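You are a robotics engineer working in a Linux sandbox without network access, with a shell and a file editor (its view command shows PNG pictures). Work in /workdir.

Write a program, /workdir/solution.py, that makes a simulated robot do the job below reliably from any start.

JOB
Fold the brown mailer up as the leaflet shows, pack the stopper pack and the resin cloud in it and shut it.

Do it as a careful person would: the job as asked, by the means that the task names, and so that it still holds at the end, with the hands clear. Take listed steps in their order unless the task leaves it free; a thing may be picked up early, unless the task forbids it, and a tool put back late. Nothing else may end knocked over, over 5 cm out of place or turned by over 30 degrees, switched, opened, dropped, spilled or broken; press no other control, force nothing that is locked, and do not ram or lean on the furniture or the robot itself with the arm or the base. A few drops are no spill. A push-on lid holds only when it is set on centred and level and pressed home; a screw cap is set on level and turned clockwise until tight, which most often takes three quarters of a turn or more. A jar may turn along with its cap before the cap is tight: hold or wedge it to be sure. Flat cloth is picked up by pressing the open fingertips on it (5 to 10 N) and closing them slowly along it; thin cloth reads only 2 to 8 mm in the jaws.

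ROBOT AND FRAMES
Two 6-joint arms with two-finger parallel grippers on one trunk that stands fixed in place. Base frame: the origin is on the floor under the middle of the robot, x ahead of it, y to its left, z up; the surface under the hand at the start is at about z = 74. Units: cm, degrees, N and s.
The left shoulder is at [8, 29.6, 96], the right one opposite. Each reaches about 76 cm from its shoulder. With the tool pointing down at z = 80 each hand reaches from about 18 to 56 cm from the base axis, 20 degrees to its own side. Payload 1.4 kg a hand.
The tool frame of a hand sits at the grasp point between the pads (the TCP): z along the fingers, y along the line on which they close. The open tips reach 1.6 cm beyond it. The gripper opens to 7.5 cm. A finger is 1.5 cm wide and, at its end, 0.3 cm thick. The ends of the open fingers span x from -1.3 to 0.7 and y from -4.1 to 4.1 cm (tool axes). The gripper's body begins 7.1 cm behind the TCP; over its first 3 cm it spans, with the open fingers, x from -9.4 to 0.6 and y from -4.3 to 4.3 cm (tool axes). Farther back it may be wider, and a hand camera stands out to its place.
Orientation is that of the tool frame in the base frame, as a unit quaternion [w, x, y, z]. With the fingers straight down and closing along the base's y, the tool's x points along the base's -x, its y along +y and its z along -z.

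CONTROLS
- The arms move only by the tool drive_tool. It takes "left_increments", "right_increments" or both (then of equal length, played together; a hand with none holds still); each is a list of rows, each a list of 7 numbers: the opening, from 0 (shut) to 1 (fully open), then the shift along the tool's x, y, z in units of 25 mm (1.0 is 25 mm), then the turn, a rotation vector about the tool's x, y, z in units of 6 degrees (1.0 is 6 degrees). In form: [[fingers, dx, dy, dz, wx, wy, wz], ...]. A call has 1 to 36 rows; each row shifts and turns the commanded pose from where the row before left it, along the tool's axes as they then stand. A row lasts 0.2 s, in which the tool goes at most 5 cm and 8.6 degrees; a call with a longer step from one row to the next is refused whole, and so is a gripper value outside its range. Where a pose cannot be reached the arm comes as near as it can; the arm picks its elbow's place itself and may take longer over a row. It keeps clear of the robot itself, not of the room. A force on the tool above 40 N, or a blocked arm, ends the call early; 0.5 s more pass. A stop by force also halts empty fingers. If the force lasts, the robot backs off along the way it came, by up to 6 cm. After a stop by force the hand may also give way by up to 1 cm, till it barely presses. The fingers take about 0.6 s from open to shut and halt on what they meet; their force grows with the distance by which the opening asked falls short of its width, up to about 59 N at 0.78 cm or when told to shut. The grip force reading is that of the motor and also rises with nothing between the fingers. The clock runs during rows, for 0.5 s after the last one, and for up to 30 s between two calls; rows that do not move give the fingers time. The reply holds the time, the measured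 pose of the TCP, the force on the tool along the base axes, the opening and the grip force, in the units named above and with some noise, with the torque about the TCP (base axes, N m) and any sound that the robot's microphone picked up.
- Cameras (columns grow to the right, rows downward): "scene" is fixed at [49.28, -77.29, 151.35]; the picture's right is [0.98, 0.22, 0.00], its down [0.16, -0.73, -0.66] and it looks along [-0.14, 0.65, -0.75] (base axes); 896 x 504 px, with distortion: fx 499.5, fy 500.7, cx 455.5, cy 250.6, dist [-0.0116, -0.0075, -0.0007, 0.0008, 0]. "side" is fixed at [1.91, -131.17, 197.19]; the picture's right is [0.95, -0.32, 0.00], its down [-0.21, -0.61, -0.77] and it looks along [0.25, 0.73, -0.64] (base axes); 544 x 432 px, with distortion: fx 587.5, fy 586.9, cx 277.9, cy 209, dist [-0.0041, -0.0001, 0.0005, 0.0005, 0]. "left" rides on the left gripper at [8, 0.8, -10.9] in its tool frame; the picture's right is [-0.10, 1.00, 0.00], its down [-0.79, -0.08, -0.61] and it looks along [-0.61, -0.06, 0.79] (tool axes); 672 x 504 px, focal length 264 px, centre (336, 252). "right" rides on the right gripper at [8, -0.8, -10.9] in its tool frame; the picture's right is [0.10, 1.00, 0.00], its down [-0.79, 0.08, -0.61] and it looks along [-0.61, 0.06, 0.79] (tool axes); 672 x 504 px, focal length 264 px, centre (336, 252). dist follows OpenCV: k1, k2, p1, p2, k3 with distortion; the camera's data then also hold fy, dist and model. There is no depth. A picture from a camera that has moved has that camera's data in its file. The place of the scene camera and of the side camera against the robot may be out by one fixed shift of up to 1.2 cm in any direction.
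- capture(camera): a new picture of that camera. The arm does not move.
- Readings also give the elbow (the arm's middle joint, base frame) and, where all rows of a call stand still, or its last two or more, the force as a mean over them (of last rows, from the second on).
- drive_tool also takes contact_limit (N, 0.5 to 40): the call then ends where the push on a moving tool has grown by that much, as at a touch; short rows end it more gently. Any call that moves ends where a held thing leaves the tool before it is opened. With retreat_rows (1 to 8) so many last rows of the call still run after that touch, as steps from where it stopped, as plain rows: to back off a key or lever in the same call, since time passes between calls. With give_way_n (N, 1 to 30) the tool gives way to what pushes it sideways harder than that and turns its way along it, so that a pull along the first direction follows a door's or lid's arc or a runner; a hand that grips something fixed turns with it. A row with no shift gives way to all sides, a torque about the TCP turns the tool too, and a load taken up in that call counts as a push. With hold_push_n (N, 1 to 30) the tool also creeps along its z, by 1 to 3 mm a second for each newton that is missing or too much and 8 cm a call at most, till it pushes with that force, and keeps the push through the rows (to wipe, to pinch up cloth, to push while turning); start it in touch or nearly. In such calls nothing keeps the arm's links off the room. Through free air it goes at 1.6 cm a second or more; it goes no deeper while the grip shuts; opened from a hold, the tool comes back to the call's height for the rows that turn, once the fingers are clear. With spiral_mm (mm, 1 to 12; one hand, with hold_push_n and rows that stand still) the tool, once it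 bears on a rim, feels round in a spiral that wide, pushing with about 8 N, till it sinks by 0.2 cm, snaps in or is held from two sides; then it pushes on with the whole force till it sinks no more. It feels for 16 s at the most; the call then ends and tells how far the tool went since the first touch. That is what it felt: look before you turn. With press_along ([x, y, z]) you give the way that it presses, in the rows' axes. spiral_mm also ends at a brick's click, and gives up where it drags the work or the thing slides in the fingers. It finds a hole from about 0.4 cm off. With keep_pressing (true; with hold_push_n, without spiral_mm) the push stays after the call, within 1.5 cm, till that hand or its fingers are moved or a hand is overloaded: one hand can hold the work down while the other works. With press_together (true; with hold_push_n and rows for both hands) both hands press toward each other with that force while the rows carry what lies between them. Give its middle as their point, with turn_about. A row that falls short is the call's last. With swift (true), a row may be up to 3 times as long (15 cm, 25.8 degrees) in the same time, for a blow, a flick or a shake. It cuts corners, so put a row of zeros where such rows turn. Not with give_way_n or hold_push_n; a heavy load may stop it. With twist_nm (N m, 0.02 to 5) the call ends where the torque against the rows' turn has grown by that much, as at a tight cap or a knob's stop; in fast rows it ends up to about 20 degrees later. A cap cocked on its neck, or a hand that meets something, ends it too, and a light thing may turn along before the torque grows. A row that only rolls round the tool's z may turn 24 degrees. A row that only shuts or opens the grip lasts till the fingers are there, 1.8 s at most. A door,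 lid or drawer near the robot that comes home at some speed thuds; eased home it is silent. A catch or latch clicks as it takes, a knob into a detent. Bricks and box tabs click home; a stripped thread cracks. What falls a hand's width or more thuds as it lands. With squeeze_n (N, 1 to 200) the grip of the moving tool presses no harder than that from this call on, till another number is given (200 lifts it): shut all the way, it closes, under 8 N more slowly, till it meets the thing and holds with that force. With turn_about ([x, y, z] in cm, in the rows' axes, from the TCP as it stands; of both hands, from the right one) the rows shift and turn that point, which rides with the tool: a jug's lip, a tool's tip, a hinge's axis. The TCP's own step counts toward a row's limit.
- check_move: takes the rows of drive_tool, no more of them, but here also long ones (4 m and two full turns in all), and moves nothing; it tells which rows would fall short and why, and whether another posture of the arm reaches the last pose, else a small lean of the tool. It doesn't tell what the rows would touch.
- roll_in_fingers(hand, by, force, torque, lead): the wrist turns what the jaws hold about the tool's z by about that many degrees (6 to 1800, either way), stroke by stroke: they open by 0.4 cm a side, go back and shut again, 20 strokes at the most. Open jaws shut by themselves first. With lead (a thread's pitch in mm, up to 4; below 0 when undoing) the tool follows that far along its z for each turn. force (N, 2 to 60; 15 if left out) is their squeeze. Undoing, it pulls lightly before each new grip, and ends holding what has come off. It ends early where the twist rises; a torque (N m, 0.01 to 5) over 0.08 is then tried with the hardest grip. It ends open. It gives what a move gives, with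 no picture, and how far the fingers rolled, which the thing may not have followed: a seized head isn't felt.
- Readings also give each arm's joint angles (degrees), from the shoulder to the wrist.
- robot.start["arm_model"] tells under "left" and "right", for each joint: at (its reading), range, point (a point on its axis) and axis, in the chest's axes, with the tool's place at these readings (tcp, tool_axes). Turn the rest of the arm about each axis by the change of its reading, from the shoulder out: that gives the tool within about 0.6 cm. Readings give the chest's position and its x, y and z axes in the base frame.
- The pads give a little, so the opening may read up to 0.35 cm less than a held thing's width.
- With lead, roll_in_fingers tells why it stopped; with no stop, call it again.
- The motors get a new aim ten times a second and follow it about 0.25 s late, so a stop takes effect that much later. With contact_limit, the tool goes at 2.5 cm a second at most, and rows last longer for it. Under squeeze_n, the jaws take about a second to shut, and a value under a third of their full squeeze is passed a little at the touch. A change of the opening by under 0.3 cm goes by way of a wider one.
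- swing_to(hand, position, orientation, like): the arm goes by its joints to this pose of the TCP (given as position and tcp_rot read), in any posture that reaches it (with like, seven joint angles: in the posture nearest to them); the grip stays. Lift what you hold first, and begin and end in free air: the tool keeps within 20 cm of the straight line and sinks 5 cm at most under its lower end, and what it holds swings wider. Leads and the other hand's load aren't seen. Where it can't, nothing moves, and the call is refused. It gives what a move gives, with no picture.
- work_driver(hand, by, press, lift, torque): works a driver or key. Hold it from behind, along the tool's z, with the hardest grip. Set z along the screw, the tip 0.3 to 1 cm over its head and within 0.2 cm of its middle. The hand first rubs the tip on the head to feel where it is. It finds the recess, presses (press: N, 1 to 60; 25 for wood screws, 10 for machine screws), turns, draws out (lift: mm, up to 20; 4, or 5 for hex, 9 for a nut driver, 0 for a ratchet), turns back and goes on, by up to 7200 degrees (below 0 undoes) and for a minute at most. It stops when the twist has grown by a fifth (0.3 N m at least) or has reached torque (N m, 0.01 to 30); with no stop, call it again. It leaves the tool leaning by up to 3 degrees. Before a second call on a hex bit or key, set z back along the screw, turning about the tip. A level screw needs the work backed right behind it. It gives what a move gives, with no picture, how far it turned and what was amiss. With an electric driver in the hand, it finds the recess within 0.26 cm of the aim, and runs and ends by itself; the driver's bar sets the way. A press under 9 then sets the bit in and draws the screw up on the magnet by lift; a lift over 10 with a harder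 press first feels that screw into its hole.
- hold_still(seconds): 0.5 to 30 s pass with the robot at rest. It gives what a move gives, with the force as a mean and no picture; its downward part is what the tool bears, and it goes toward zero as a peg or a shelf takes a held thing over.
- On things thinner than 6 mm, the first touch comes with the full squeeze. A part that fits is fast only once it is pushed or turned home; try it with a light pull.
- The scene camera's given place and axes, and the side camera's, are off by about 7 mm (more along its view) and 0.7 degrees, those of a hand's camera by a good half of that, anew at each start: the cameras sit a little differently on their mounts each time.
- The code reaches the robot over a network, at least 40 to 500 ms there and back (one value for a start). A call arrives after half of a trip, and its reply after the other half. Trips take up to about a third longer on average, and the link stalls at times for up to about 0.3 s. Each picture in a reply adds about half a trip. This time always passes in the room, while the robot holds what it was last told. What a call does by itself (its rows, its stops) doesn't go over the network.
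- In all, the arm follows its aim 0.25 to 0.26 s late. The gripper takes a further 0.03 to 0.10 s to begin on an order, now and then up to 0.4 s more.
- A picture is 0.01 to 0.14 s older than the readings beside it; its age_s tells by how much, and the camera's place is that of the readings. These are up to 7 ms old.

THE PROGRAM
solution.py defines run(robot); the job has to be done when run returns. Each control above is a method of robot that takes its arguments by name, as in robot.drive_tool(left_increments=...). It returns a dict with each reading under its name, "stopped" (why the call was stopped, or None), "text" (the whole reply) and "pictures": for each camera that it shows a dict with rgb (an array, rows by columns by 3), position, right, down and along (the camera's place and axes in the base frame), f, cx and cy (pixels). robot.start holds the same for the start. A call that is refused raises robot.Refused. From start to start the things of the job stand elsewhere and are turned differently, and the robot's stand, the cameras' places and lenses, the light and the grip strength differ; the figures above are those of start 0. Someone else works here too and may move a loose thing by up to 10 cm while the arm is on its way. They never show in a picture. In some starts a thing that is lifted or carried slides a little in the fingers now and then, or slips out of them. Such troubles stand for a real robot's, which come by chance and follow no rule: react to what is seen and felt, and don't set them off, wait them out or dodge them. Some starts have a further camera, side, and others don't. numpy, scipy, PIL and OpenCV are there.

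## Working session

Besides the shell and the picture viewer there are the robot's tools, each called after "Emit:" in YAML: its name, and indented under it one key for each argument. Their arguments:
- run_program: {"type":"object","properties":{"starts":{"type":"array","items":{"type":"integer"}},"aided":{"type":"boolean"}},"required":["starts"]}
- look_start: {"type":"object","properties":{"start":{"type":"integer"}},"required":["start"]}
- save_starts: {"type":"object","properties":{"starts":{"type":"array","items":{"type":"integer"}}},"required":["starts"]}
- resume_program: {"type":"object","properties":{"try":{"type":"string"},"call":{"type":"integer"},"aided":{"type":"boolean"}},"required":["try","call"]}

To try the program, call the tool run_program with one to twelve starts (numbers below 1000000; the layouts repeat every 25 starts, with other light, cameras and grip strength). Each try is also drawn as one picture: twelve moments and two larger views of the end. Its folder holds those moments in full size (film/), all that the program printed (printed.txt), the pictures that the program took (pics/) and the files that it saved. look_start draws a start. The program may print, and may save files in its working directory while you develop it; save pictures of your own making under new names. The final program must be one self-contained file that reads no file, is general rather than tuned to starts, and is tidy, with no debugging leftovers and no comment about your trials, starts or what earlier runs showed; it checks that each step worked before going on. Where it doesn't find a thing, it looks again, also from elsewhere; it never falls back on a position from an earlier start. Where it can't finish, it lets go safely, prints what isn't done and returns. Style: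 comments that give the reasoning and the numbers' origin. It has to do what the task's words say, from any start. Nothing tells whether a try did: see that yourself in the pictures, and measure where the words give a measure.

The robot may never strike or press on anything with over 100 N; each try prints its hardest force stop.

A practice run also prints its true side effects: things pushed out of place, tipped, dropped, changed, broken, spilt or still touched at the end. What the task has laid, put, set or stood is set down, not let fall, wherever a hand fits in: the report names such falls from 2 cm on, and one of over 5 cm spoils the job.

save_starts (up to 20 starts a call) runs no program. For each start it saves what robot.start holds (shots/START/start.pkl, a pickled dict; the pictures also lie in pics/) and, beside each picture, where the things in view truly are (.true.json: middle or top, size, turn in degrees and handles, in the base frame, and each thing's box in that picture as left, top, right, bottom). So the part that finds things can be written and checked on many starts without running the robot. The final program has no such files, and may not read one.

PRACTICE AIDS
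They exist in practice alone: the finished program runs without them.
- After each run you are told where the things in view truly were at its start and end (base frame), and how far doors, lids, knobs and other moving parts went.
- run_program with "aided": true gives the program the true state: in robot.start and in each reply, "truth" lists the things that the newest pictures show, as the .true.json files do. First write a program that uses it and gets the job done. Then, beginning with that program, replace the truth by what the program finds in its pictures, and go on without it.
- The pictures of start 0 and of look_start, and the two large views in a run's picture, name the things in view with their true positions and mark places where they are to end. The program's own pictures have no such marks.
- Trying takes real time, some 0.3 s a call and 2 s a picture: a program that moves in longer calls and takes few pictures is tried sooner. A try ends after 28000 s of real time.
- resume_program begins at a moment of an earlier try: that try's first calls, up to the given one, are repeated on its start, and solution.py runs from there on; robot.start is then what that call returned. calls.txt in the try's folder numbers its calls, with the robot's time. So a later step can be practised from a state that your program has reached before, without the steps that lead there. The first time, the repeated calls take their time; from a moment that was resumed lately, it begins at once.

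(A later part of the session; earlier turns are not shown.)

View /workdir/v/m0.jpg

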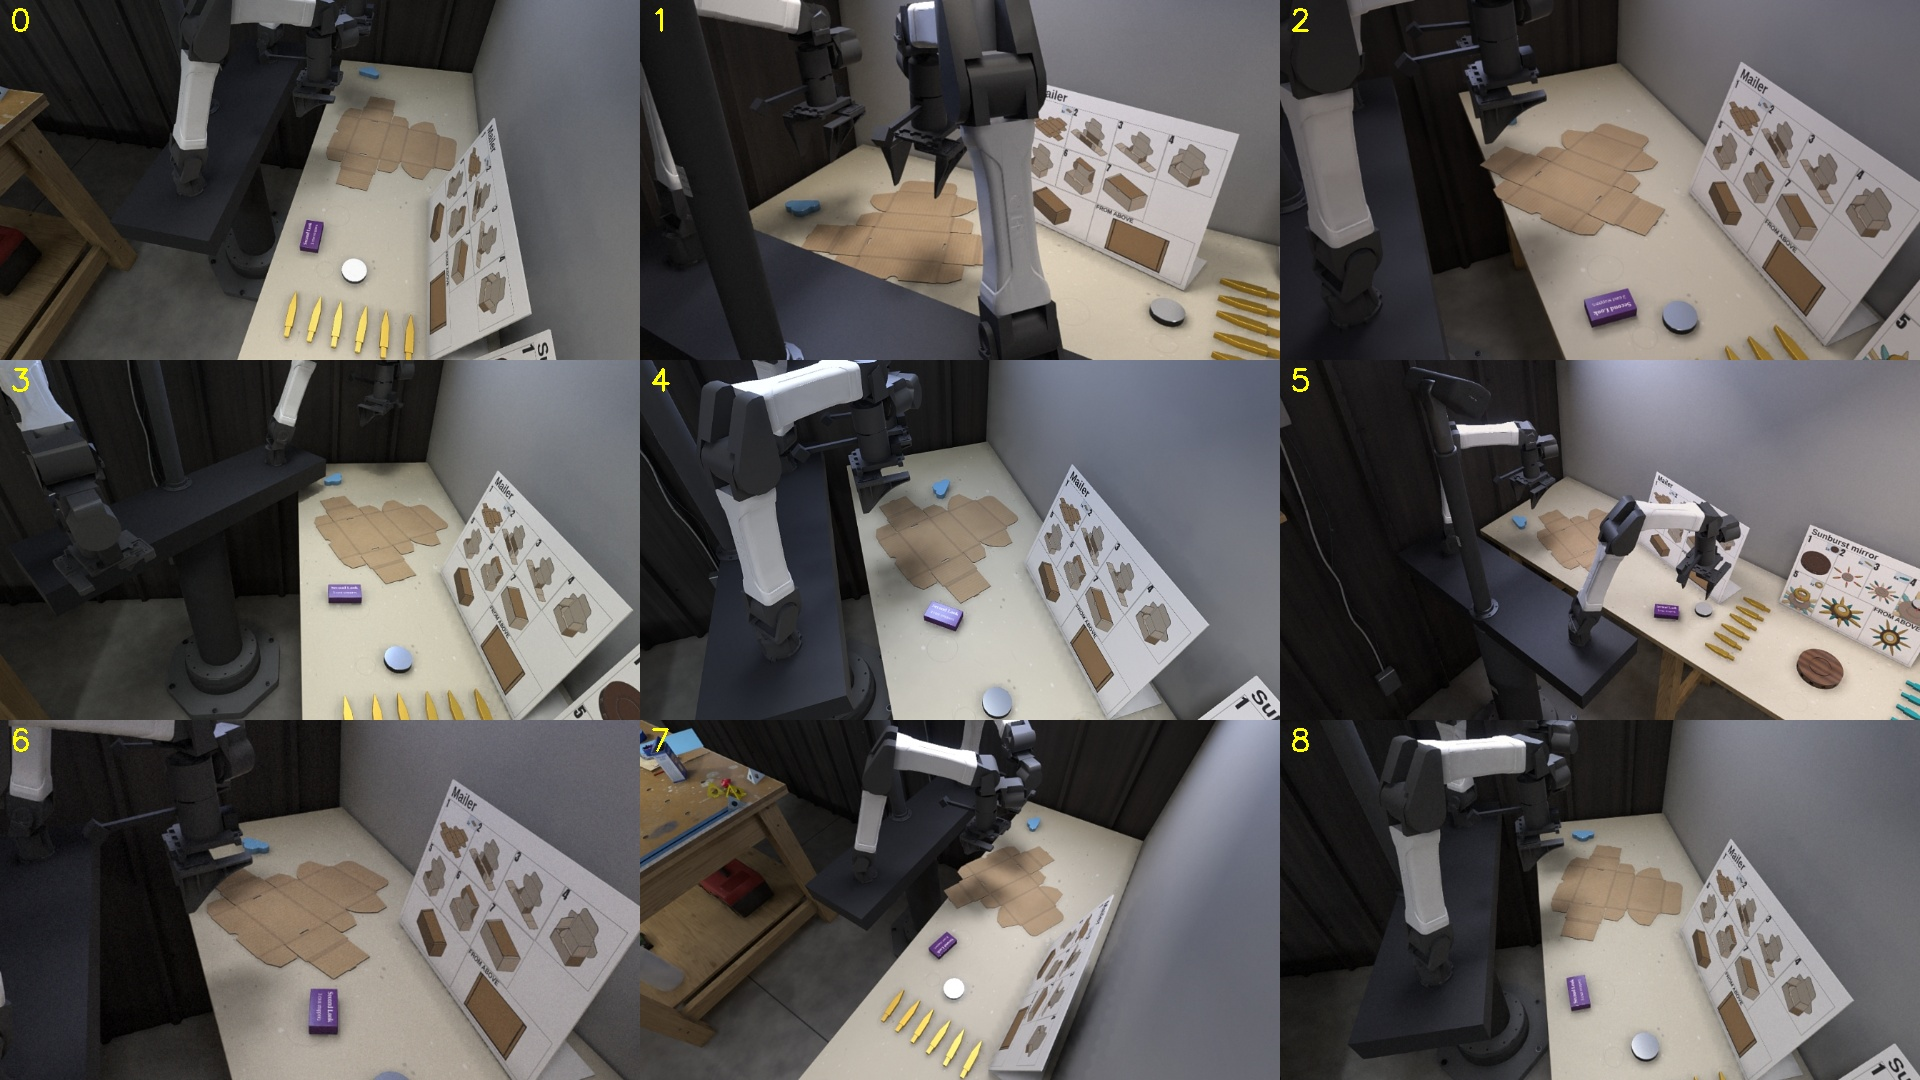

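View /workdir/v/m1.jpg

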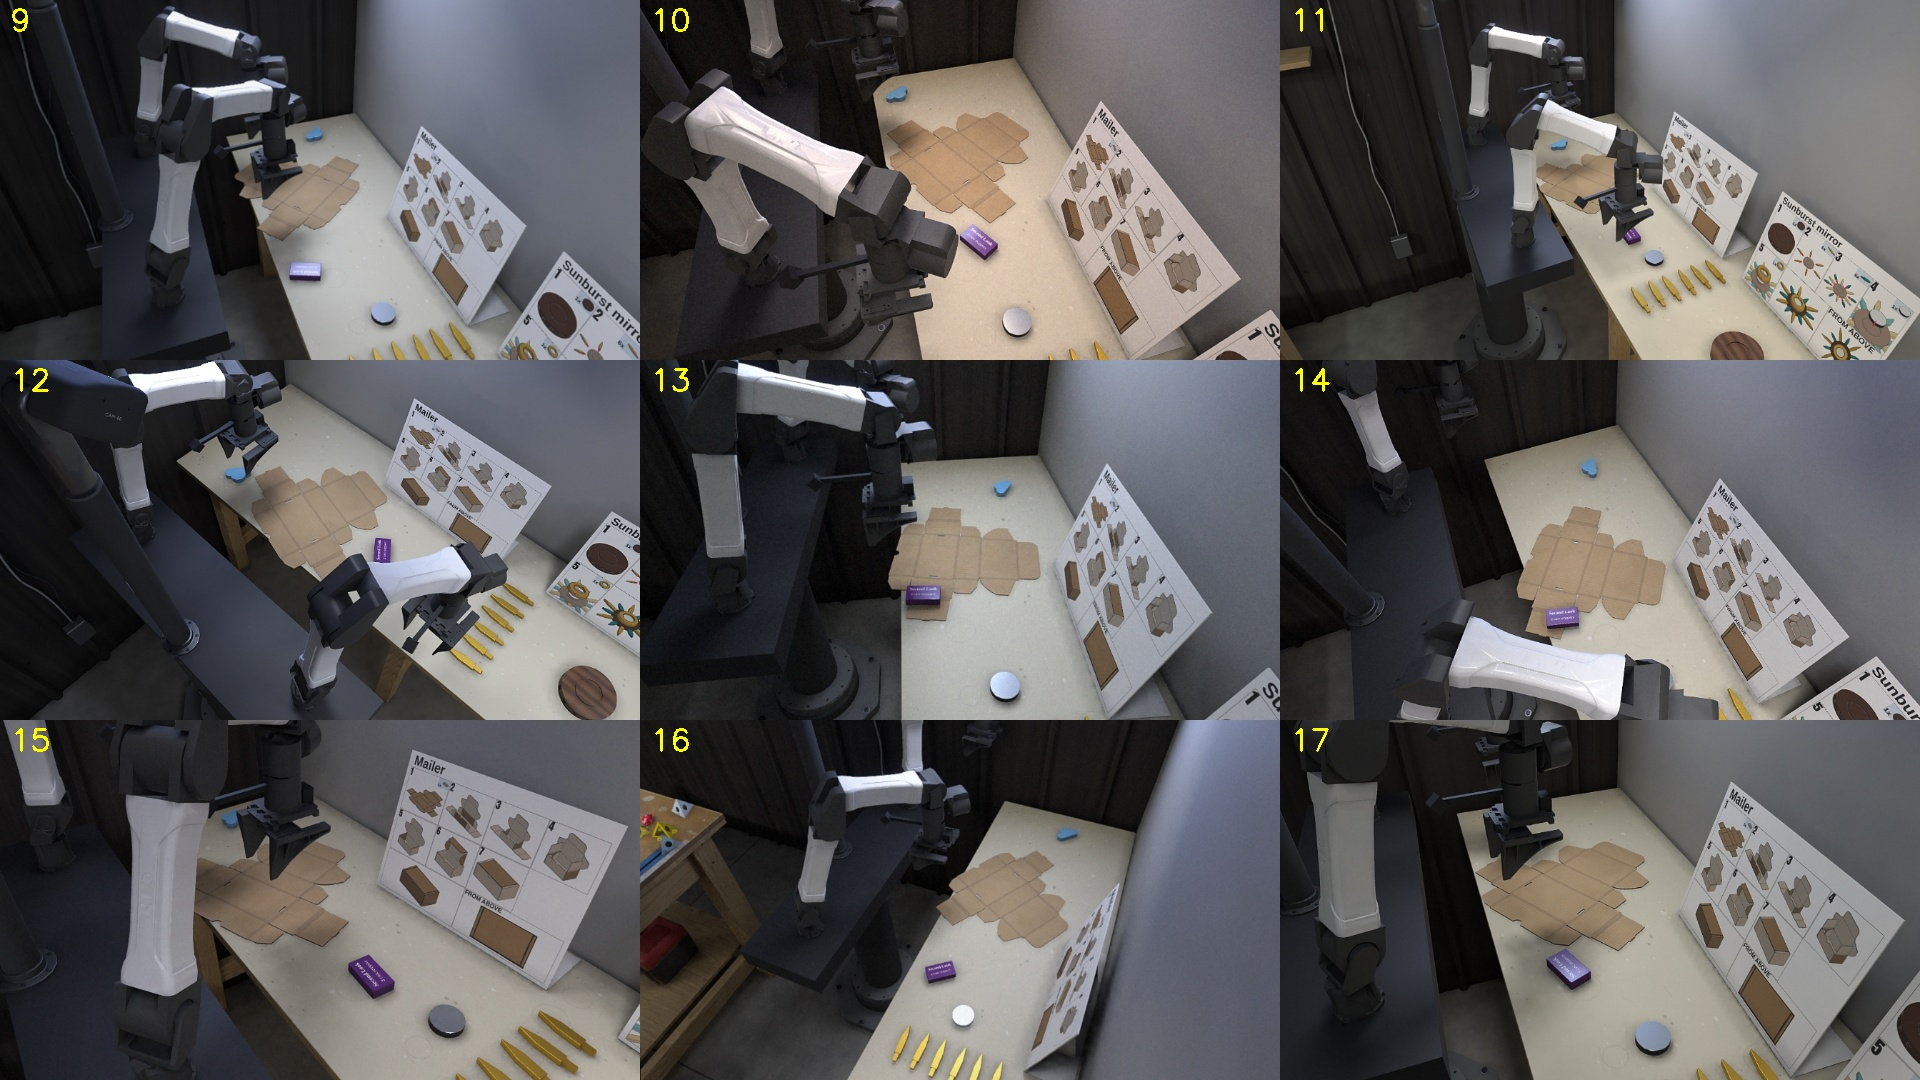

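View /workdir/v/m2.jpg

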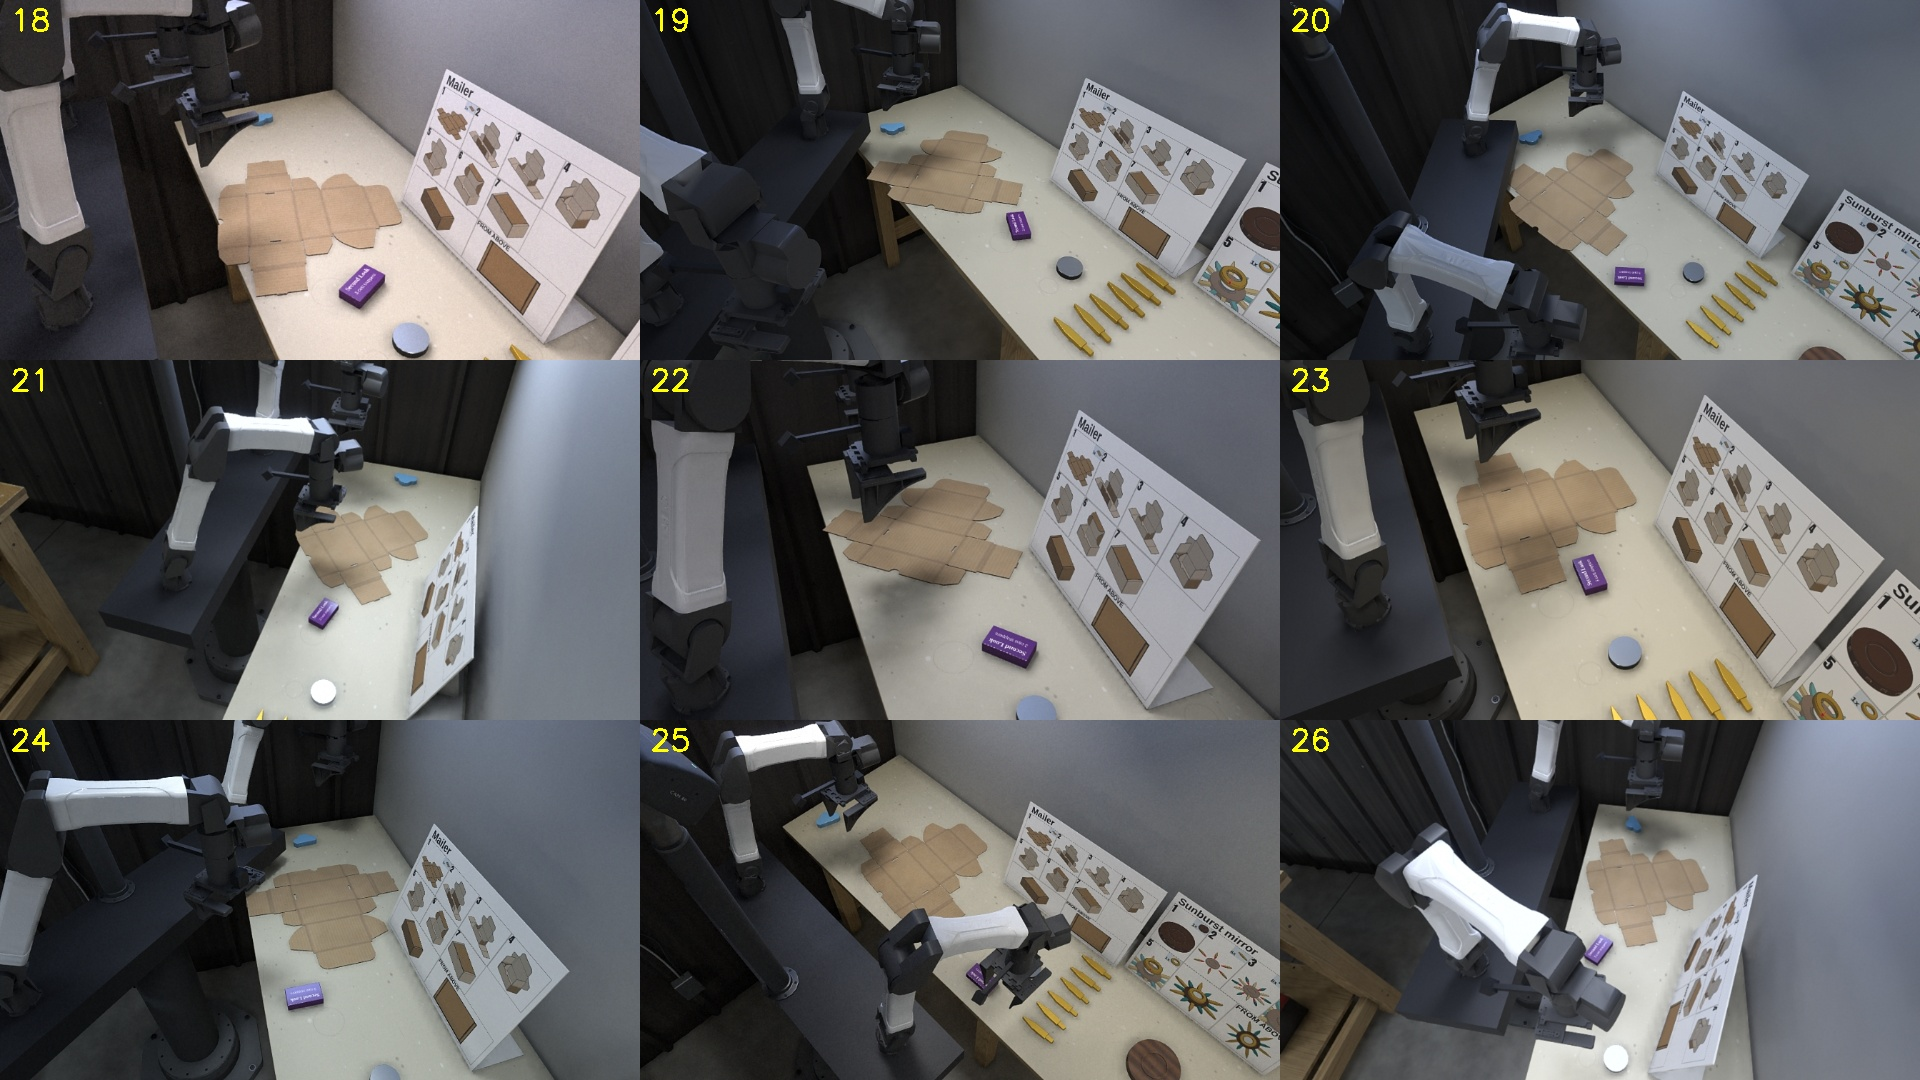

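```bash
cd /workdir; cat > /tmp/a.py <<'E'
import cv2,numpy as np
im=cv2.imread('shots/15/pics/000_scene.png')
src=np.float32([[413,30],[627,107],[556,266],[378,166]])*1.4
dst=np.float32([[0,0],[1680,0],[1680,1188],[0,1188]])
cv2.imwrite('v/leaf.png',cv2.warpPerspective(im,cv2.getPerspectiveTransform(src,dst),(1680,1188),flags=cv2.INTER_CUBIC))
E
python3 /tmp/a.py; python3 -c "
import pkgutil;print([m.name for m in pkgutil.iter_modules() if 'site-packages' in str(m.module_finder)])"; which gcc g++ cc
```

```text
['OpenGL', 'PIL', 'absl', 'etils', 'fsspec', 'glfw', 'importlib_resources', 'mujoco', 'numpy', 'scipy', 'typing_extensions', 'zipp']which: no gcc in (/usr/local/sbin:/usr/local/bin:/usr/sbin:/usr/bin:/sbin:/bin)
which: no g++ in (/usr/local/sbin:/usr/local/bin:/usr/sbin:/usr/bin:/sbin:/bin)
which: no cc in (/usr/local/sbin:/usr/local/bin:/usr/sbin:/usr/bin:/sbin:/bin)
```

View /workdir/v/leaf.png

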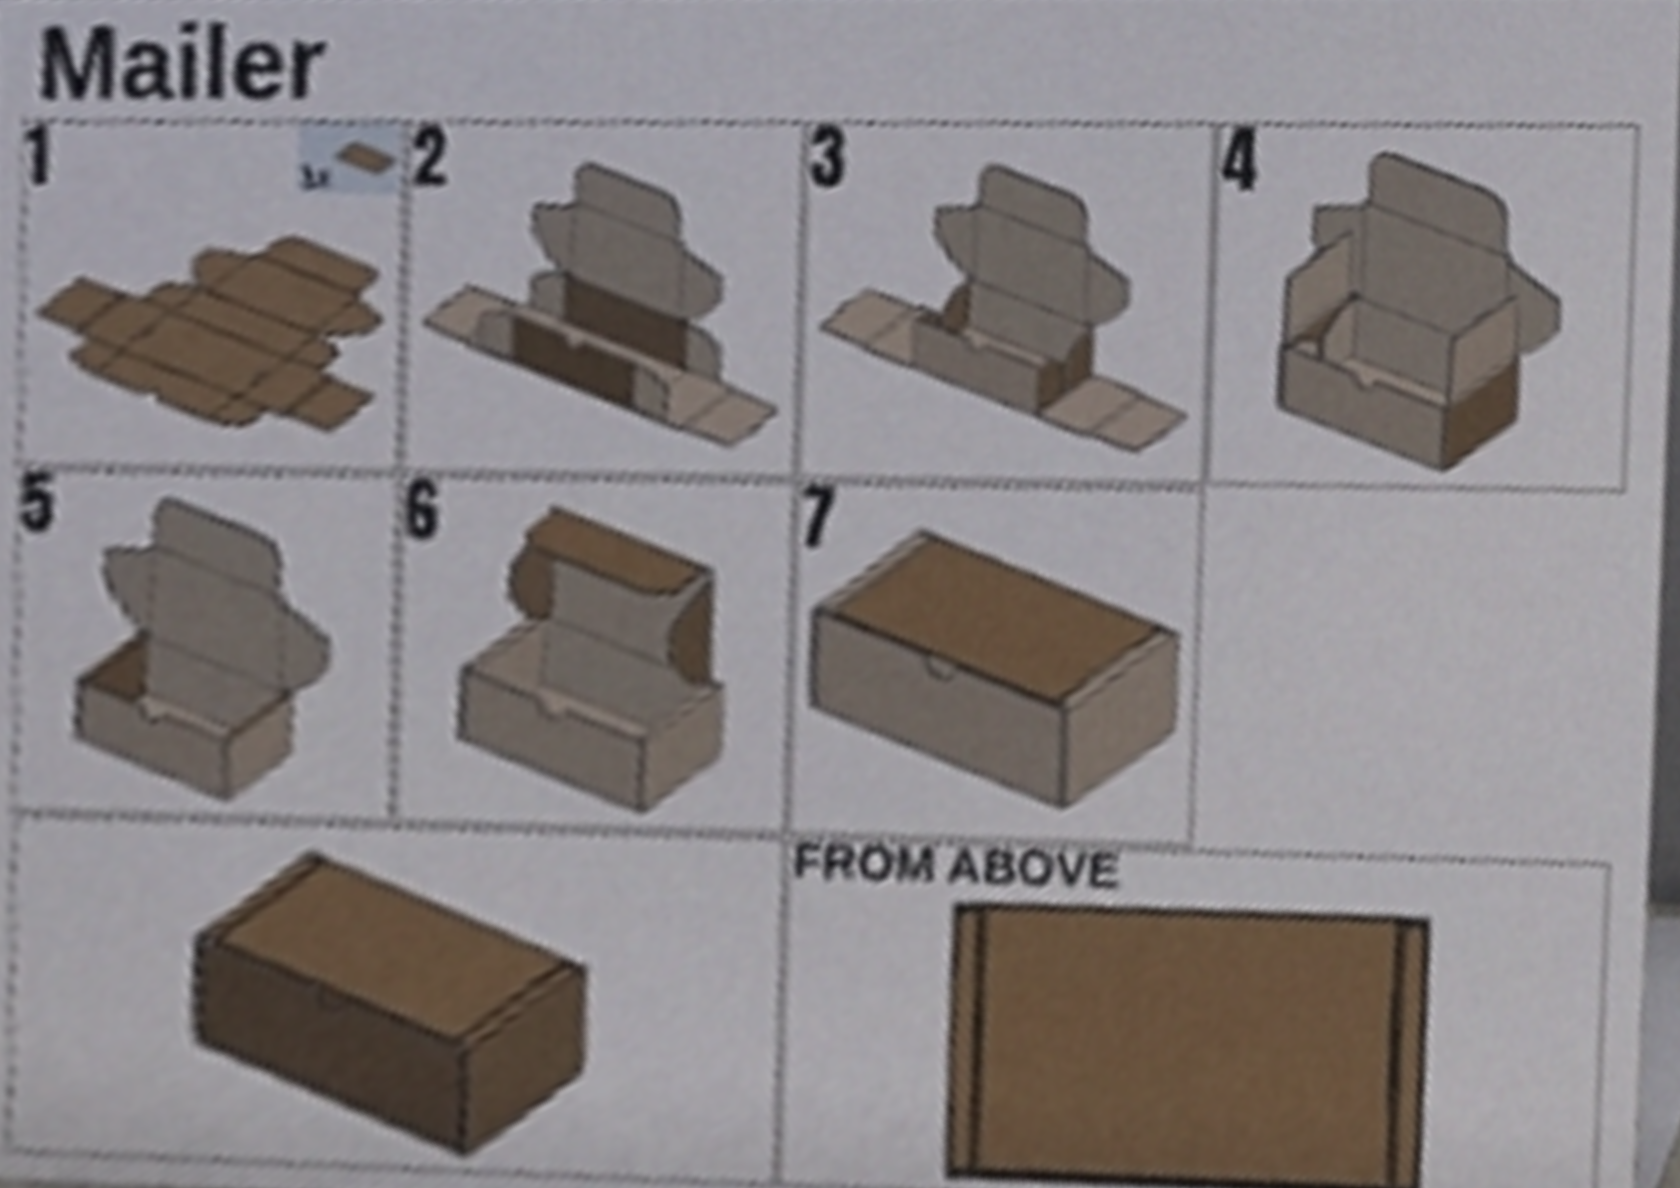

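```bash
cd /workdir; cat > solution.py <<'E'
import numpy as np, time, pickle
from scipy.spatial.transform import Rotation as Ro
def q2R(q): return Ro.from_quat([q[1],q[2],q[3],q[0]]).as_matrix()
def Rz(a): return Ro.from_euler('z',a,degrees=True).as_matrix()
def Ry(a): return Ro.from_euler('y',a,degrees=True).as_matrix()
def Rx(a): return Ro.from_euler('x',a,degrees=True).as_matrix()
DOWN=np.diag([-1.,1,-1])
def run(robot):
    st=robot.start
    print([k for k in dir(robot) if not k.startswith('_')])
    cmd={h:[np.array(st[h+'_position']),q2R(st[h+'_tcp_rot'])] for h in ('left','right')}
    def go(h,p,R,g=1.0,**kw):
        p0,R0=cmd[h]; p=np.array(p,float)
        w=Ro.from_matrix(R0.T@R).as_rotvec()
        n=int(max(2,np.ceil(np.linalg.norm(p-p0)/2.5),np.ceil(np.degrees(np.linalg.norm(w))/7)))
        rows=[];Rc=R0
        for i in range(n):
            rows.append([g,*(Rc.T@(p-p0)/n/2.5),*(np.degrees(w)/n/6)])
            Rc=Rc@Ro.from_rotvec(w/n).as_matrix()
        t=time.time()
        r=robot.drive_tool(**{h+'_increments':[[float(x) for x in q] for q in rows]},**kw)
        cmd[h]=[p,R]
        print(h,n,'t',round(time.time()-t,2),r['clock'],'err',np.round(r[h+'_position']-p,2),np.round(np.degrees(Ro.from_matrix(q2R(r[h+'_tcp_rot'])@R.T).as_rotvec()),1),r[h+'_force'],r['stopped'],list(r['pictures']))
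        return r
    r=go('right',[32,-25,97],DOWN); print(r['text']); print([k for k in r]); print([t['name'] for t in r.get('truth',[])])
    for i in range(3): r=go('right',[32,-25,97],DOWN)
    r=go('left',[42,12,95],Ry(15)@DOWN); t=time.time(); r['pictures']['left']['rgb'].shape; print(time.time()-t)
    r=go('left',[56,10,92],Ry(10)@DOWN); t=time.time(); c=robot.capture(camera='left'); c['pictures']['left']['rgb'].shape; print(time.time()-t, c['text'], list(c))
    r=go('left',[62,10,88],DOWN); c=robot.capture(camera='left'); c['pictures']['left']['rgb'].shape
    r=go('left',[40,15,92],DOWN)
    r=go('left',[40,10,90],Rz(-90)@Ry(-25)@DOWN)
    for a in (0,45,90,135):
        r=go('right',[40,-16,95],Rz(a)@DOWN,0.5); c=robot.capture(camera='left'); c['pictures']['left']['rgb'].shape
        c=robot.capture(camera='scene'); c['pictures']['scene']['rgb'].shape
    print(robot.check_move(right_increments=[[1,-20,0,0,0,0,0]]))
E
```

```text
(no output)
```

Emit:
run_program:
  starts: [0]
  aided: true

```text
start 0: the program crashed; ended at 8 s after 5 calls; force stops 0; side effects: none; picture: runs/003_start0/film.png
truly, at the start (base frame, cm): brown mailer middle [44.7, 9.5, 74.1], turned -96.0 degrees; stopper pack middle [35.6, -30.9, 75.0], turned 92.0 degrees; brown mailer inside top [45.1, 9.5, 74.3], turned -96.0 degrees; resin cloud middle [40.2, 46.5, 74.9], turned -17.0 degrees; brown mailer right front ear middle [35.5, -0.4, 74.1], turned to -0.0 degrees (shut 90.0, open 0.0); brown mailer left front ear middle [37.7, 21.0, 74.1], turned to -0.0 degrees (shut 90.0, open 0.0); brown mailer right wall top middle [43.2, -5.9, 74.1], turned to -0.0 degrees (shut 90.0, open 0.0); brown mailer right outer wall middle [43.5, -2.4, 74.1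], turned to -0.0 degrees (shut 90.0, open 0.0); brown mailer right inner wall middle [42.9, -9.3, 74.1], turned to -0.0 degrees (shut 90.0, open 0.0); brown mailer front wall middle [36.5, 10.3, 74.1], turned to 0.0 degrees (shut 90.0, open 0.0); brown mailer left outer wall middle [45.9, 21.5, 74.1], turned to -0.0 degrees (shut 90.0, open 0.0); brown mailer left wall top middle [46.3, 24.9, 74.1], turned to -0.0 degrees (shut 90.0, open 0.0); brown mailer left inner wall middle [46.6, 28.3, 74.1], turned to -0.0 degrees (shut 90.0, open 0.0); brown mailer right back ear middle [51.8, -2.0, 74.1], turned to 0.0 degrees (shut 90.0, open 0.0); brown mailer left back ear middle [53.9, 19.4, 74.1], turned to 0.0 degrees (shut 90.0, open 0.0); brown mailer back wall middle [53.0, 8.7, 74.1], turned to -0.0 degrees (shut 90.0, open 0.0)
truly, at the end (base frame, cm): brown mailer middle [44.7, 9.5, 74.1], turned -96.0 degrees; stopper pack middle [35.6, -30.9, 75.0], turned 92.0 degrees; brown mailer inside top [45.1, 9.5, 74.3], turned -96.0 degrees; resin cloud middle [40.2, 46.5, 74.9], turned -17.0 degrees; brown mailer left front ear middle [37.7, 21.0, 74.1], turned to -0.0 degrees (shut 90.0, open 0.0); brown mailer front wall middle [36.5, 10.3, 74.1], turned to 0.0 degrees (shut 90.0, open 0.0); brown mailer left outer wall middle [45.9, 21.5, 74.1], turned to -0.0 degrees (shut 90.0, open 0.0); brown mailer left wall top middle [46.3, 24.9, 74.1], turned to -0.0 degrees (shut 90.0, open 0.0); brown mailer left inner wall middle [46.6, 28.3, 74.1], turned to -0.0 degrees (shut 90.0, open 0.0); brown mailer left back ear middle [53.9, 19.4, 74.1], turned to 0.0 degrees (shut 90.0, open 0.0); brown mailer back wall middle [53.0, 8.7, 74.1], turned to -0.0 degrees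 (shut 90.0, open 0.0); brown mailer right front ear middle [35.5, -0.4, 74.1], turned to -0.0 degrees (shut 90.0, open 0.0); brown mailer right inner wall middle [42.9, -9.3, 74.1], turned to -0.0 degrees (shut 90.0, open 0.0); round mirror middle [47.5, -38.0, 74.7], turned -90.0 degrees; brown mailer right outer wall middle [43.5, -2.4, 74.1], turned to -0.0 degrees (shut 90.0, open 0.0); brown mailer right wall top middle [43.2, -5.9, 74.1], turned to -0.0 degrees (shut 90.0, open 0.0)
truly, parts that move: brown mailer right front ear turns from 90 (shut) to 0 (open) degrees: -0 at the start, -0 to -0 on the way, -0 at the end; brown mailer left front ear turns from 90 (shut) to 0 (open) degrees: -0 at the start, -0 to -0 on the way, -0 at the end; brown mailer right wall top turns from 90 (shut) to 0 (open) degrees: -0 at the start, -0 to -0 on the way, -0 at the end; brown mailer right outer wall turns from 90 (shut) to 0 (open) degrees: -0 at the start, -0 to -0 on the way, -0 at the end; brown mailer right inner wall turns from 90 (shut) to 0 (open) degrees: -0 at the start, -0 to -0 on the way, -0 at the end; brown mailer front wall turns from 90 (shut) to 0 (open) degrees: 0 at the start, 0 to 0 on the way, 0 at the end; brown mailer left outer wall turns from 90 (shut) to 0 (open) degrees: -0 at the start, -0 to -0 on the way, -0 at the end; brown mailer left wall top turns from 90 (shut) to 0 (open) degrees: -0 at the start, -0 to -0 on the way, -0 at the end
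 [ 0.17  0.04 -0.03] [-0.2 -0.1 -0.1] [-2.1, 0.1, -2.0] None []
clock: 2.5
left_position: [31.78, 23.5, 98.73]
left_tcp_rot: [0.002, 0.002, 1.0, -0.001]
left_force: [0.0, -0.9, 0.2]
left_wrist_torque: [0.02, 0.04, -0.01]
left_finger_gap: 7.51
left_grip_force: 0.0
left_joint angles: [12.1, 7.7, 0.0, 94.6, 77.4, 89.9, 11.8]
left_elbow: [11.4, 28.82, 122.2]
right_position: [32.17, -24.96, 96.97]
right_tcp_rot: [0.001, 0.001, 1.0, -0.002]
right_force: [-2.1, 0.1, -2.0]
right_wrist_torque: [-0.06, -0.06, -0.04]
right_finger_gap: 7.51
right_grip_force: 0.0
right_joint angles: [9.4, 8.2, 0.0, 98.2, 73.6, 90.2, 9.6]
right_elbow: [11.68, -29.11, 122.1]
right joints allow a turn about the tool's z of: [110.0, -130.0]
chest position: [-0.01, -0.01, 96.0]
chest axes: [[1.0, 0.0, 0.0], [0.0, 1.0, 0.0], [0.0, 0.0, 1.0]]
['stopped', 'text', 'clock', 'left_position', 'left_tcp_rot', 'left_force', 'left_wrist_torque', 'left_finger_gap', 'left_grip_force', 'left_joint angles', 'left_elbow', 'right_position', 'right_tcp_rot', 'right_force', 'right_wrist_torque', 'right_finger_gap', 'right_grip_force', 'right_joint angles', 'right_elbow', "right joints allow a turn about the tool's z of", 'chest position', 'chest axes', 'truth', 'pictures']
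['brown mailer', 'stopper pack', 'brown mailer inside', 'resin cloud', 'brown mailer left front ear', 'brown mailer front wall', 'brown mailer left outer wall', 'brown mailer left wall top', 'brown mailer left inner wall', 'brown mailer right inner wall', 'round mirror', 'brown mailer right wall top', 'brown mailer left back ear', 'brown mailer right front ear', 'long gold ray', 'brown mailer right outer wall']
right 2 t 0.55 3.6 err [ 0.17  0.04 -0.02] [-0.2 -0.1 -0.2] [-2.2, -0.1, -2.3] None []
right 2 t 0.46 4.8 err [ 0.18  0.04 -0.02] [-0.2 -0.1 -0.2] [-2.4, -0.2, -1.2] None []
right 2 t 0.47 5.9 err [ 0.18  0.04 -0.02] [-0.2 -0.1 -0.2] [-1.5, -0.2, -1.3] None []
left 7 t 1.31 7.6 err [-4.23  4.77  1.4 ] [ 0.  -7.1 -0.7] [-6.2, 2.2, -1.0] None []
Traceback (most recent call last):
  File "solution.py", line 27, in run
    r=go('left',[42,12,95],Ry(15)@DOWN); t=time.time(); r['pictures']['left']['rgb'].shape; print(time.time()-t)
                                                        ~~~~~~~~~~~~~^^^^^^^^
KeyError: 'left'
```

```bash
cd /workdir; cat > /tmp/a.py <<'E'
import pickle,numpy as np
from scipy.spatial.transform import Rotation as Ro
np.set_printoptions(precision=3,suppress=True)
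for s in (0,3,29):
  st=pickle.load(open(f'shots/{s}/start.pkl','rb'))
  for h in ('left','right'):
    m=st['arm_model'][h]
    q=np.array([0,0,0,90,0,90,0.]); P=np.array(m['point']);A=np.array(m['axis']);t=np.array(m['tcp']);R=np.array(m['tool_axes']).T
    for i in range(7):
        Q=Ro.from_rotvec(A[i]*np.radians(q[i]-m['at'][i])).as_matrix()
        P[i+1:]=(P[i+1:]-P[i])@Q.T+P[i];A[i+1:]=A[i+1:]@Q.T;t=Q@(t-P[i])+P[i];R=Q@R
    if s==0: print(np.hstack([P,A]),R)
    print(s,h,t,P[3],P[4],P[5])
E
python3 /tmp/a.py; ls runs/003_start0 runs/003_start0/*/; cat runs/003_start0/calls.txt | cut -c1-200
```

```text
[[ 6.    30.    -4.09   0.     0.    -1.   ]
 [ 7.995 29.999  0.    -0.     1.     0.   ]
 [ 7.995 29.999  0.     0.     0.     0.   ]
 [ 7.998 29.995 26.4   -0.     1.    -0.   ]
 [32.493 30.003 32.403 -0.     1.     0.   ]
 [39.893 30.001 36.354  0.     0.     1.   ]
 [43.423 30.001 32.409 -1.    -0.     0.   ]] [[-0. -0.  1.]
 [ 0.  1.  0.]
 [-1. -0. -0.]]
0 left [56.522 30.001 28.006] [ 7.998 29.995 26.4  ] [32.493 30.003 32.403] [39.893 30.001 36.354]
[[  6.    -30.     -4.09    0.      0.      1.   ]
 [  8.001 -30.002   0.      0.      1.      0.   ]
 [  8.001 -30.002   0.      0.      0.      0.   ]
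 [  8.005 -29.998  26.401   0.      1.     -0.   ]
 [ 32.498 -29.992  32.398   0.      1.     -0.   ]
 [ 39.899 -29.996  36.347   0.     -0.     -1.   ]
 [ 43.428 -30.002  32.396   1.     -0.      0.   ]] [[ 0. -0.  1.]
 [-0.  1. -0.]
 [-1. -0.  0.]]
0 right [ 56.523 -29.997  28.   ] [  8.005 -29.998  26.401] [ 32.498 -29.992  32.398] [ 39.899 -29.996  36.347]
3 left [56.531 30.    27.993] [ 8.003 29.992 26.394] [32.499 29.994 32.398] [39.898 29.998 36.351]
3 right [ 56.534 -29.997  28.009] [  7.997 -30.003  26.395] [ 32.497 -29.994  32.405] [ 39.899 -30.     36.357]
29 left [56.532 30.004 27.993] [ 8.003 30.003 26.396] [32.508 30.    32.397] [39.902 30.001 36.341]
29 right [ 56.537 -30.006  28.002] [  7.999 -30.     26.4  ] [ 32.498 -29.996  32.404] [ 39.898 -29.998  36.35 ]
runs/003_start0:
calls.txt
film
film.png
pics
printed.txt
solution.py

runs/003_start0/film/:
00_0s.png
01_0s.png
02_0s.png
03_6s.png
04_6s.png
05_6s.png
06_6s.png
07_6s.png
08_6s.png
09_8s.png
10_8s.png
11_8s.png

runs/003_start0/pics/:
000_left.json
000_left.png
000_right.json
000_right.png
000_scene.json
000_scene.png
000_side.json
000_side.png
1 2.5 s drive_tool
2 3.6 s drive_tool
3 4.8 s drive_tool
4 5.9 s drive_tool
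5 7.6 s drive_tool
```

```bash
cd /workdir; mkdir -p src exp; cat > src/a_base.py <<'E'
import numpy as np
import cv2
from scipy.spatial.transform import Rotation

HANDS = ("left", "right")
UP = np.array([0.0, 0.0, 1.0])


def vec(*a):
    return np.array(a, float)


def unit(v):
    v = np.asarray(v, float)
    return v / np.linalg.norm(v)


def rot(axis, deg):
    """Rotation matrix about an axis."""
    return cv2.Rodrigues(unit(axis) * np.radians(deg))[0]


def rotvec(R):
    """Rotation vector of a matrix, in degrees."""
    return np.degrees(Rotation.from_matrix(R).as_rotvec())


def from_rotvec(w):
    return cv2.Rodrigues(np.radians(np.asarray(w, float)))[0]


def rx(a):
    return rot((1, 0, 0), a)


def ry(a):
    return rot((0, 1, 0), a)


def rz(a):
    return rot((0, 0, 1), a)


def pose(p=(0, 0, 0), R=None):
    T = np.eye(4)
    T[:3, 3] = p
    if R is not None:
        T[:3, :3] = R
    return T


def inv(T):
    R = T[:3, :3].T
    return pose(-R @ T[:3, 3], R)


def apply(T, pts):
    return np.asarray(pts, float) @ T[:3, :3].T + T[:3, 3]


def between(A, B, s):
    """The pose a share s of the way from A to B."""
    w = rotvec(A[:3, :3].T @ B[:3, :3])
    return pose(A[:3, 3] + s * (B[:3, 3] - A[:3, 3]), A[:3, :3] @ from_rotvec(s * w))


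def wrap(a):
    return (a + 180.0) % 360.0 - 180.0


def sind(a):
    return np.sin(np.radians(a))


def cosd(a):
    return np.cos(np.radians(a))


def atan2d(y, x):
    return np.degrees(np.arctan2(y, x))


# Link lengths and joint ranges as robot.start["arm_model"] gives them.
ARM_BASE = {"left": vec(6, 30, 96), "right": vec(6, -30, 96)}
UPPER_ARM, FOREARM, FOREARM_BEND = 26.4, np.hypot(24.5, 6.0), atan2d(6.0, 24.5)
WRIST_LINK = 7.4
WRIST_IN_TOOL = vec(-4.4, 0, -16.63)
TOOL_AT_ZERO = np.array([[0, 0, 1], [0, 1, 0], [-1, 0, 0]], float)
JOINT_LOW = vec(-148, -88, -88, -88, -88, -118)
JOINT_HIGH = vec(148, 118, 85, 88, 88, 118)


def joints_for(hand, T):
    """Elbow-up joint angles for a tool pose, and the least room (degrees) to any limit."""
    w = apply(T, WRIST_IN_TOOL) - ARM_BASE[hand]
    a1 = atan2d(w[1], w[0])
    M = rz(-a1) @ T[:3, :3] @ TOOL_AT_ZERO.T
    pitch = atan2d(-M[2, 0], M[0, 0])
    a5 = np.degrees(np.arcsin(np.clip(M[1, 0], -1, 1)))
    a6 = atan2d(-M[1, 2], M[1, 1])
    r = np.hypot(w[0], w[1]) - 2.0 - WRIST_LINK * cosd(pitch)
    z = w[2] + WRIST_LINK * sind(pitch)
    d = np.hypot(r, z)
    c = (d * d - UPPER_ARM ** 2 - FOREARM ** 2) / (2 * UPPER_ARM * FOREARM)
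    bend = np.degrees(np.arccos(np.clip(c, -1, 1)))
    a2 = 90 - atan2d(z, r) - atan2d(FOREARM * sind(bend), UPPER_ARM + FOREARM * cosd(bend))
    a3 = bend - 90 + FOREARM_BEND
    q = vec(a1, a2, a3, pitch - a2 - a3, a5, a6)
    room = min((q - JOINT_LOW).min(), (JOINT_HIGH - q).min(), 6.0 * (UPPER_ARM + FOREARM - d))
    return q, room


def tool_pose(reply, hand):
    w, x, y, z = reply[hand + "_tcp_rot"]
    return pose(reply[hand + "_position"], Rotation.from_quat([x, y, z, w]).as_matrix())
E
cat > exp/lib0.py <<'E'
import time, pickle
DOWN=np.diag([-1.,1,-1])
np.set_printoptions(precision=2,suppress=True,linewidth=200)
class Bot:
    def __init__(s,robot):
        s.robot=robot; s.r=robot.start
        s.cmd={h:tool_pose(s.r,h) for h in HANDS}
        s.g={h:float(np.clip(s.r[h+'_finger_gap']/7.5,0,1)) for h in HANDS}
        s.n=0; s.T={}; s.upd(s.r); s.k=0
    def upd(s,r):
        s.seen=set()
        for t in r.get('truth',[]):
            n=t['name'].replace('brown mailer ','')
            s.T[n]=t; s.seen.add(n)
    def at(s,h): return tool_pose(s.r,h)
    def go(s,step=2.5,turn=7,g={},still=0,**kw):
        paths={h:kw.pop(h) for h in HANDS if h in kw}
        P={}
        for h,pts in paths.items():
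            if not isinstance(pts,list): pts=[pts]
            A=s.cmd[h]; out=[]
            for B in pts:
                n=int(max(1,np.ceil(np.linalg.norm(B[:3,3]-A[:3,3])/step),np.ceil(np.linalg.norm(rotvec(A[:3,:3].T@B[:3,:3]))/turn)))
                out+=[between(A,B,(i+1)/n) for i in range(n)]; A=B
            P[h]=out
            m=min(joints_for(h,T)[1] for T in out)
            if m<0: print('!!unreachable',h,m,joints_for(h,out[-1])[0])
        for h in g: s.g[h]=g[h]; P.setdefault(h,[s.cmd[h]])
        N=max(len(p) for p in P.values())+still
        for h in P: P[h]+=[P[h][-1]]*(N-len(P[h]))
        for i in range(0,N,36):
            a={}
            for h in P:
                rows=[]
                for B in P[h][i:i+36]:
                    D=inv(s.cmd[h])@B; s.cmd[h]=B
                    rows.append([float(x) for x in (s.g[h],*(D[:3,3]/2.5),*(rotvec(D[:3,:3])/6))])
                a[h+'_increments']=rows
            s.r=s.robot.drive_tool(**a,**kw); s.n+=1; s.upd(s.r)
            if s.r['stopped']: print('STOP',s.r['stopped']); break
        for h in P: print(s.n,s.r['clock'],h,s.at(h)[:3,3],'err',s.at(h)[:3,3]-s.cmd[h][:3,3],rotvec(s.at(h)[:3,:3]@s.cmd[h][:3,:3].T),'F',s.r[h+'_force'],'gap',s.r[h+'_finger_gap'])
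        for l in s.r['text'].split('\n'):
            if not l.startswith(('clock','left_','right_','chest','left joints','right joints')): print('   >>',l)
        return s.r
    def pic(s,c):
        r=s.robot.capture(camera=c); s.n+=1; s.upd(r)
        p=r['pictures'][c]; s.k+=1
        cv2.imwrite(f'p{s.k:02d}_{c}.png',p['rgb'][:,:,::-1])
        pickle.dump({'pic':p,'r':{k:v for k,v in s.r.items() if k!='pictures'},'truth':dict(s.T)},open(f'p{s.k:02d}_{c}.pkl','wb'))
        return p
    def tell(s):
        m=s.T['brown mailer']
        print('      TRUE',m['centre'],m['yaw'],m.get('tilt'),{n+('' if n in s.seen else '?'):t['now'] for n,t in s.T.items() if 'now' in t and abs(t['now'])>0.5})
E
cat > mk <<'E'
#!/bin/bash
cd /workdir; cat "$@" > solution.py; python3 -m py_compile solution.py
E
chmod +x mk
cat > exp/e1.py <<'E'
def run(robot):
    b=Bot(robot)
    b.go(right=pose([32,-25,95],DOWN),left=pose([50,10,92],ry(-5)@DOWN)); b.pic('left')
    b.go(left=pose([55,10,86],ry(-5)@DOWN)); b.pic('left')
    b.go(left=pose([68,8,84],ry(-35)@DOWN)); b.pic('left')
    b.go(left=pose([42,10,82],ry(10)@DOWN)); b.pic('left')
    b.go(left=pose([40,15,88],DOWN),g={'left':0}); b.pic('left')
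    b.go(left=pose([36,12,86],rz(-90)@ry(-40)@DOWN),g={'left':1})
    for a,g in ((0,1),(0,0),(90,1),(90,0.4),(90,0),(-80,1),(-80,0)):
        b.go(right=pose([36,-8,92],rz(a)@DOWN),g={'right':g}); b.pic('left')
    b.pic('scene')
    b.go(right=pose([32,-40,95],DOWN),left=pose([25,50,95],DOWN)); b.pic('scene'); b.pic('side')
    print(robot.check_move(right_increments=[[1,-20,0,0,0,0,0]]))
    print(robot.capture(camera='side')['text'])
E
./mk src/a_base.py exp/lib0.py exp/e1.py; cat > /tmp/a.py <<'E'
exec(open('src/a_base.py').read())
import pickle
st=pickle.load(open(f'shots/0/start.pkl','rb'))
for h in HANDS: print(joints_for(h,tool_pose(st,h)),st[h+'_joint angles'])
E
python3 /tmp/a.py
```

```text
(array([-1.21516867e+01,  7.73990609e+00,  4.59448060e+00,  7.74175726e+01,
       -6.42765952e-02, -1.19226430e+01]), np.float64(10.582427390617852)) [12.1, 7.7, 0.0, 94.6, 77.4, 89.9, 11.8]
(array([46.07000363, 21.22275228, -4.30546695, 72.83290542,  0.40102839,
       45.84169507]), np.float64(15.167094576220364)) [46.1, 21.2, 0.0, 85.8, 72.7, 89.6, 45.9]
```

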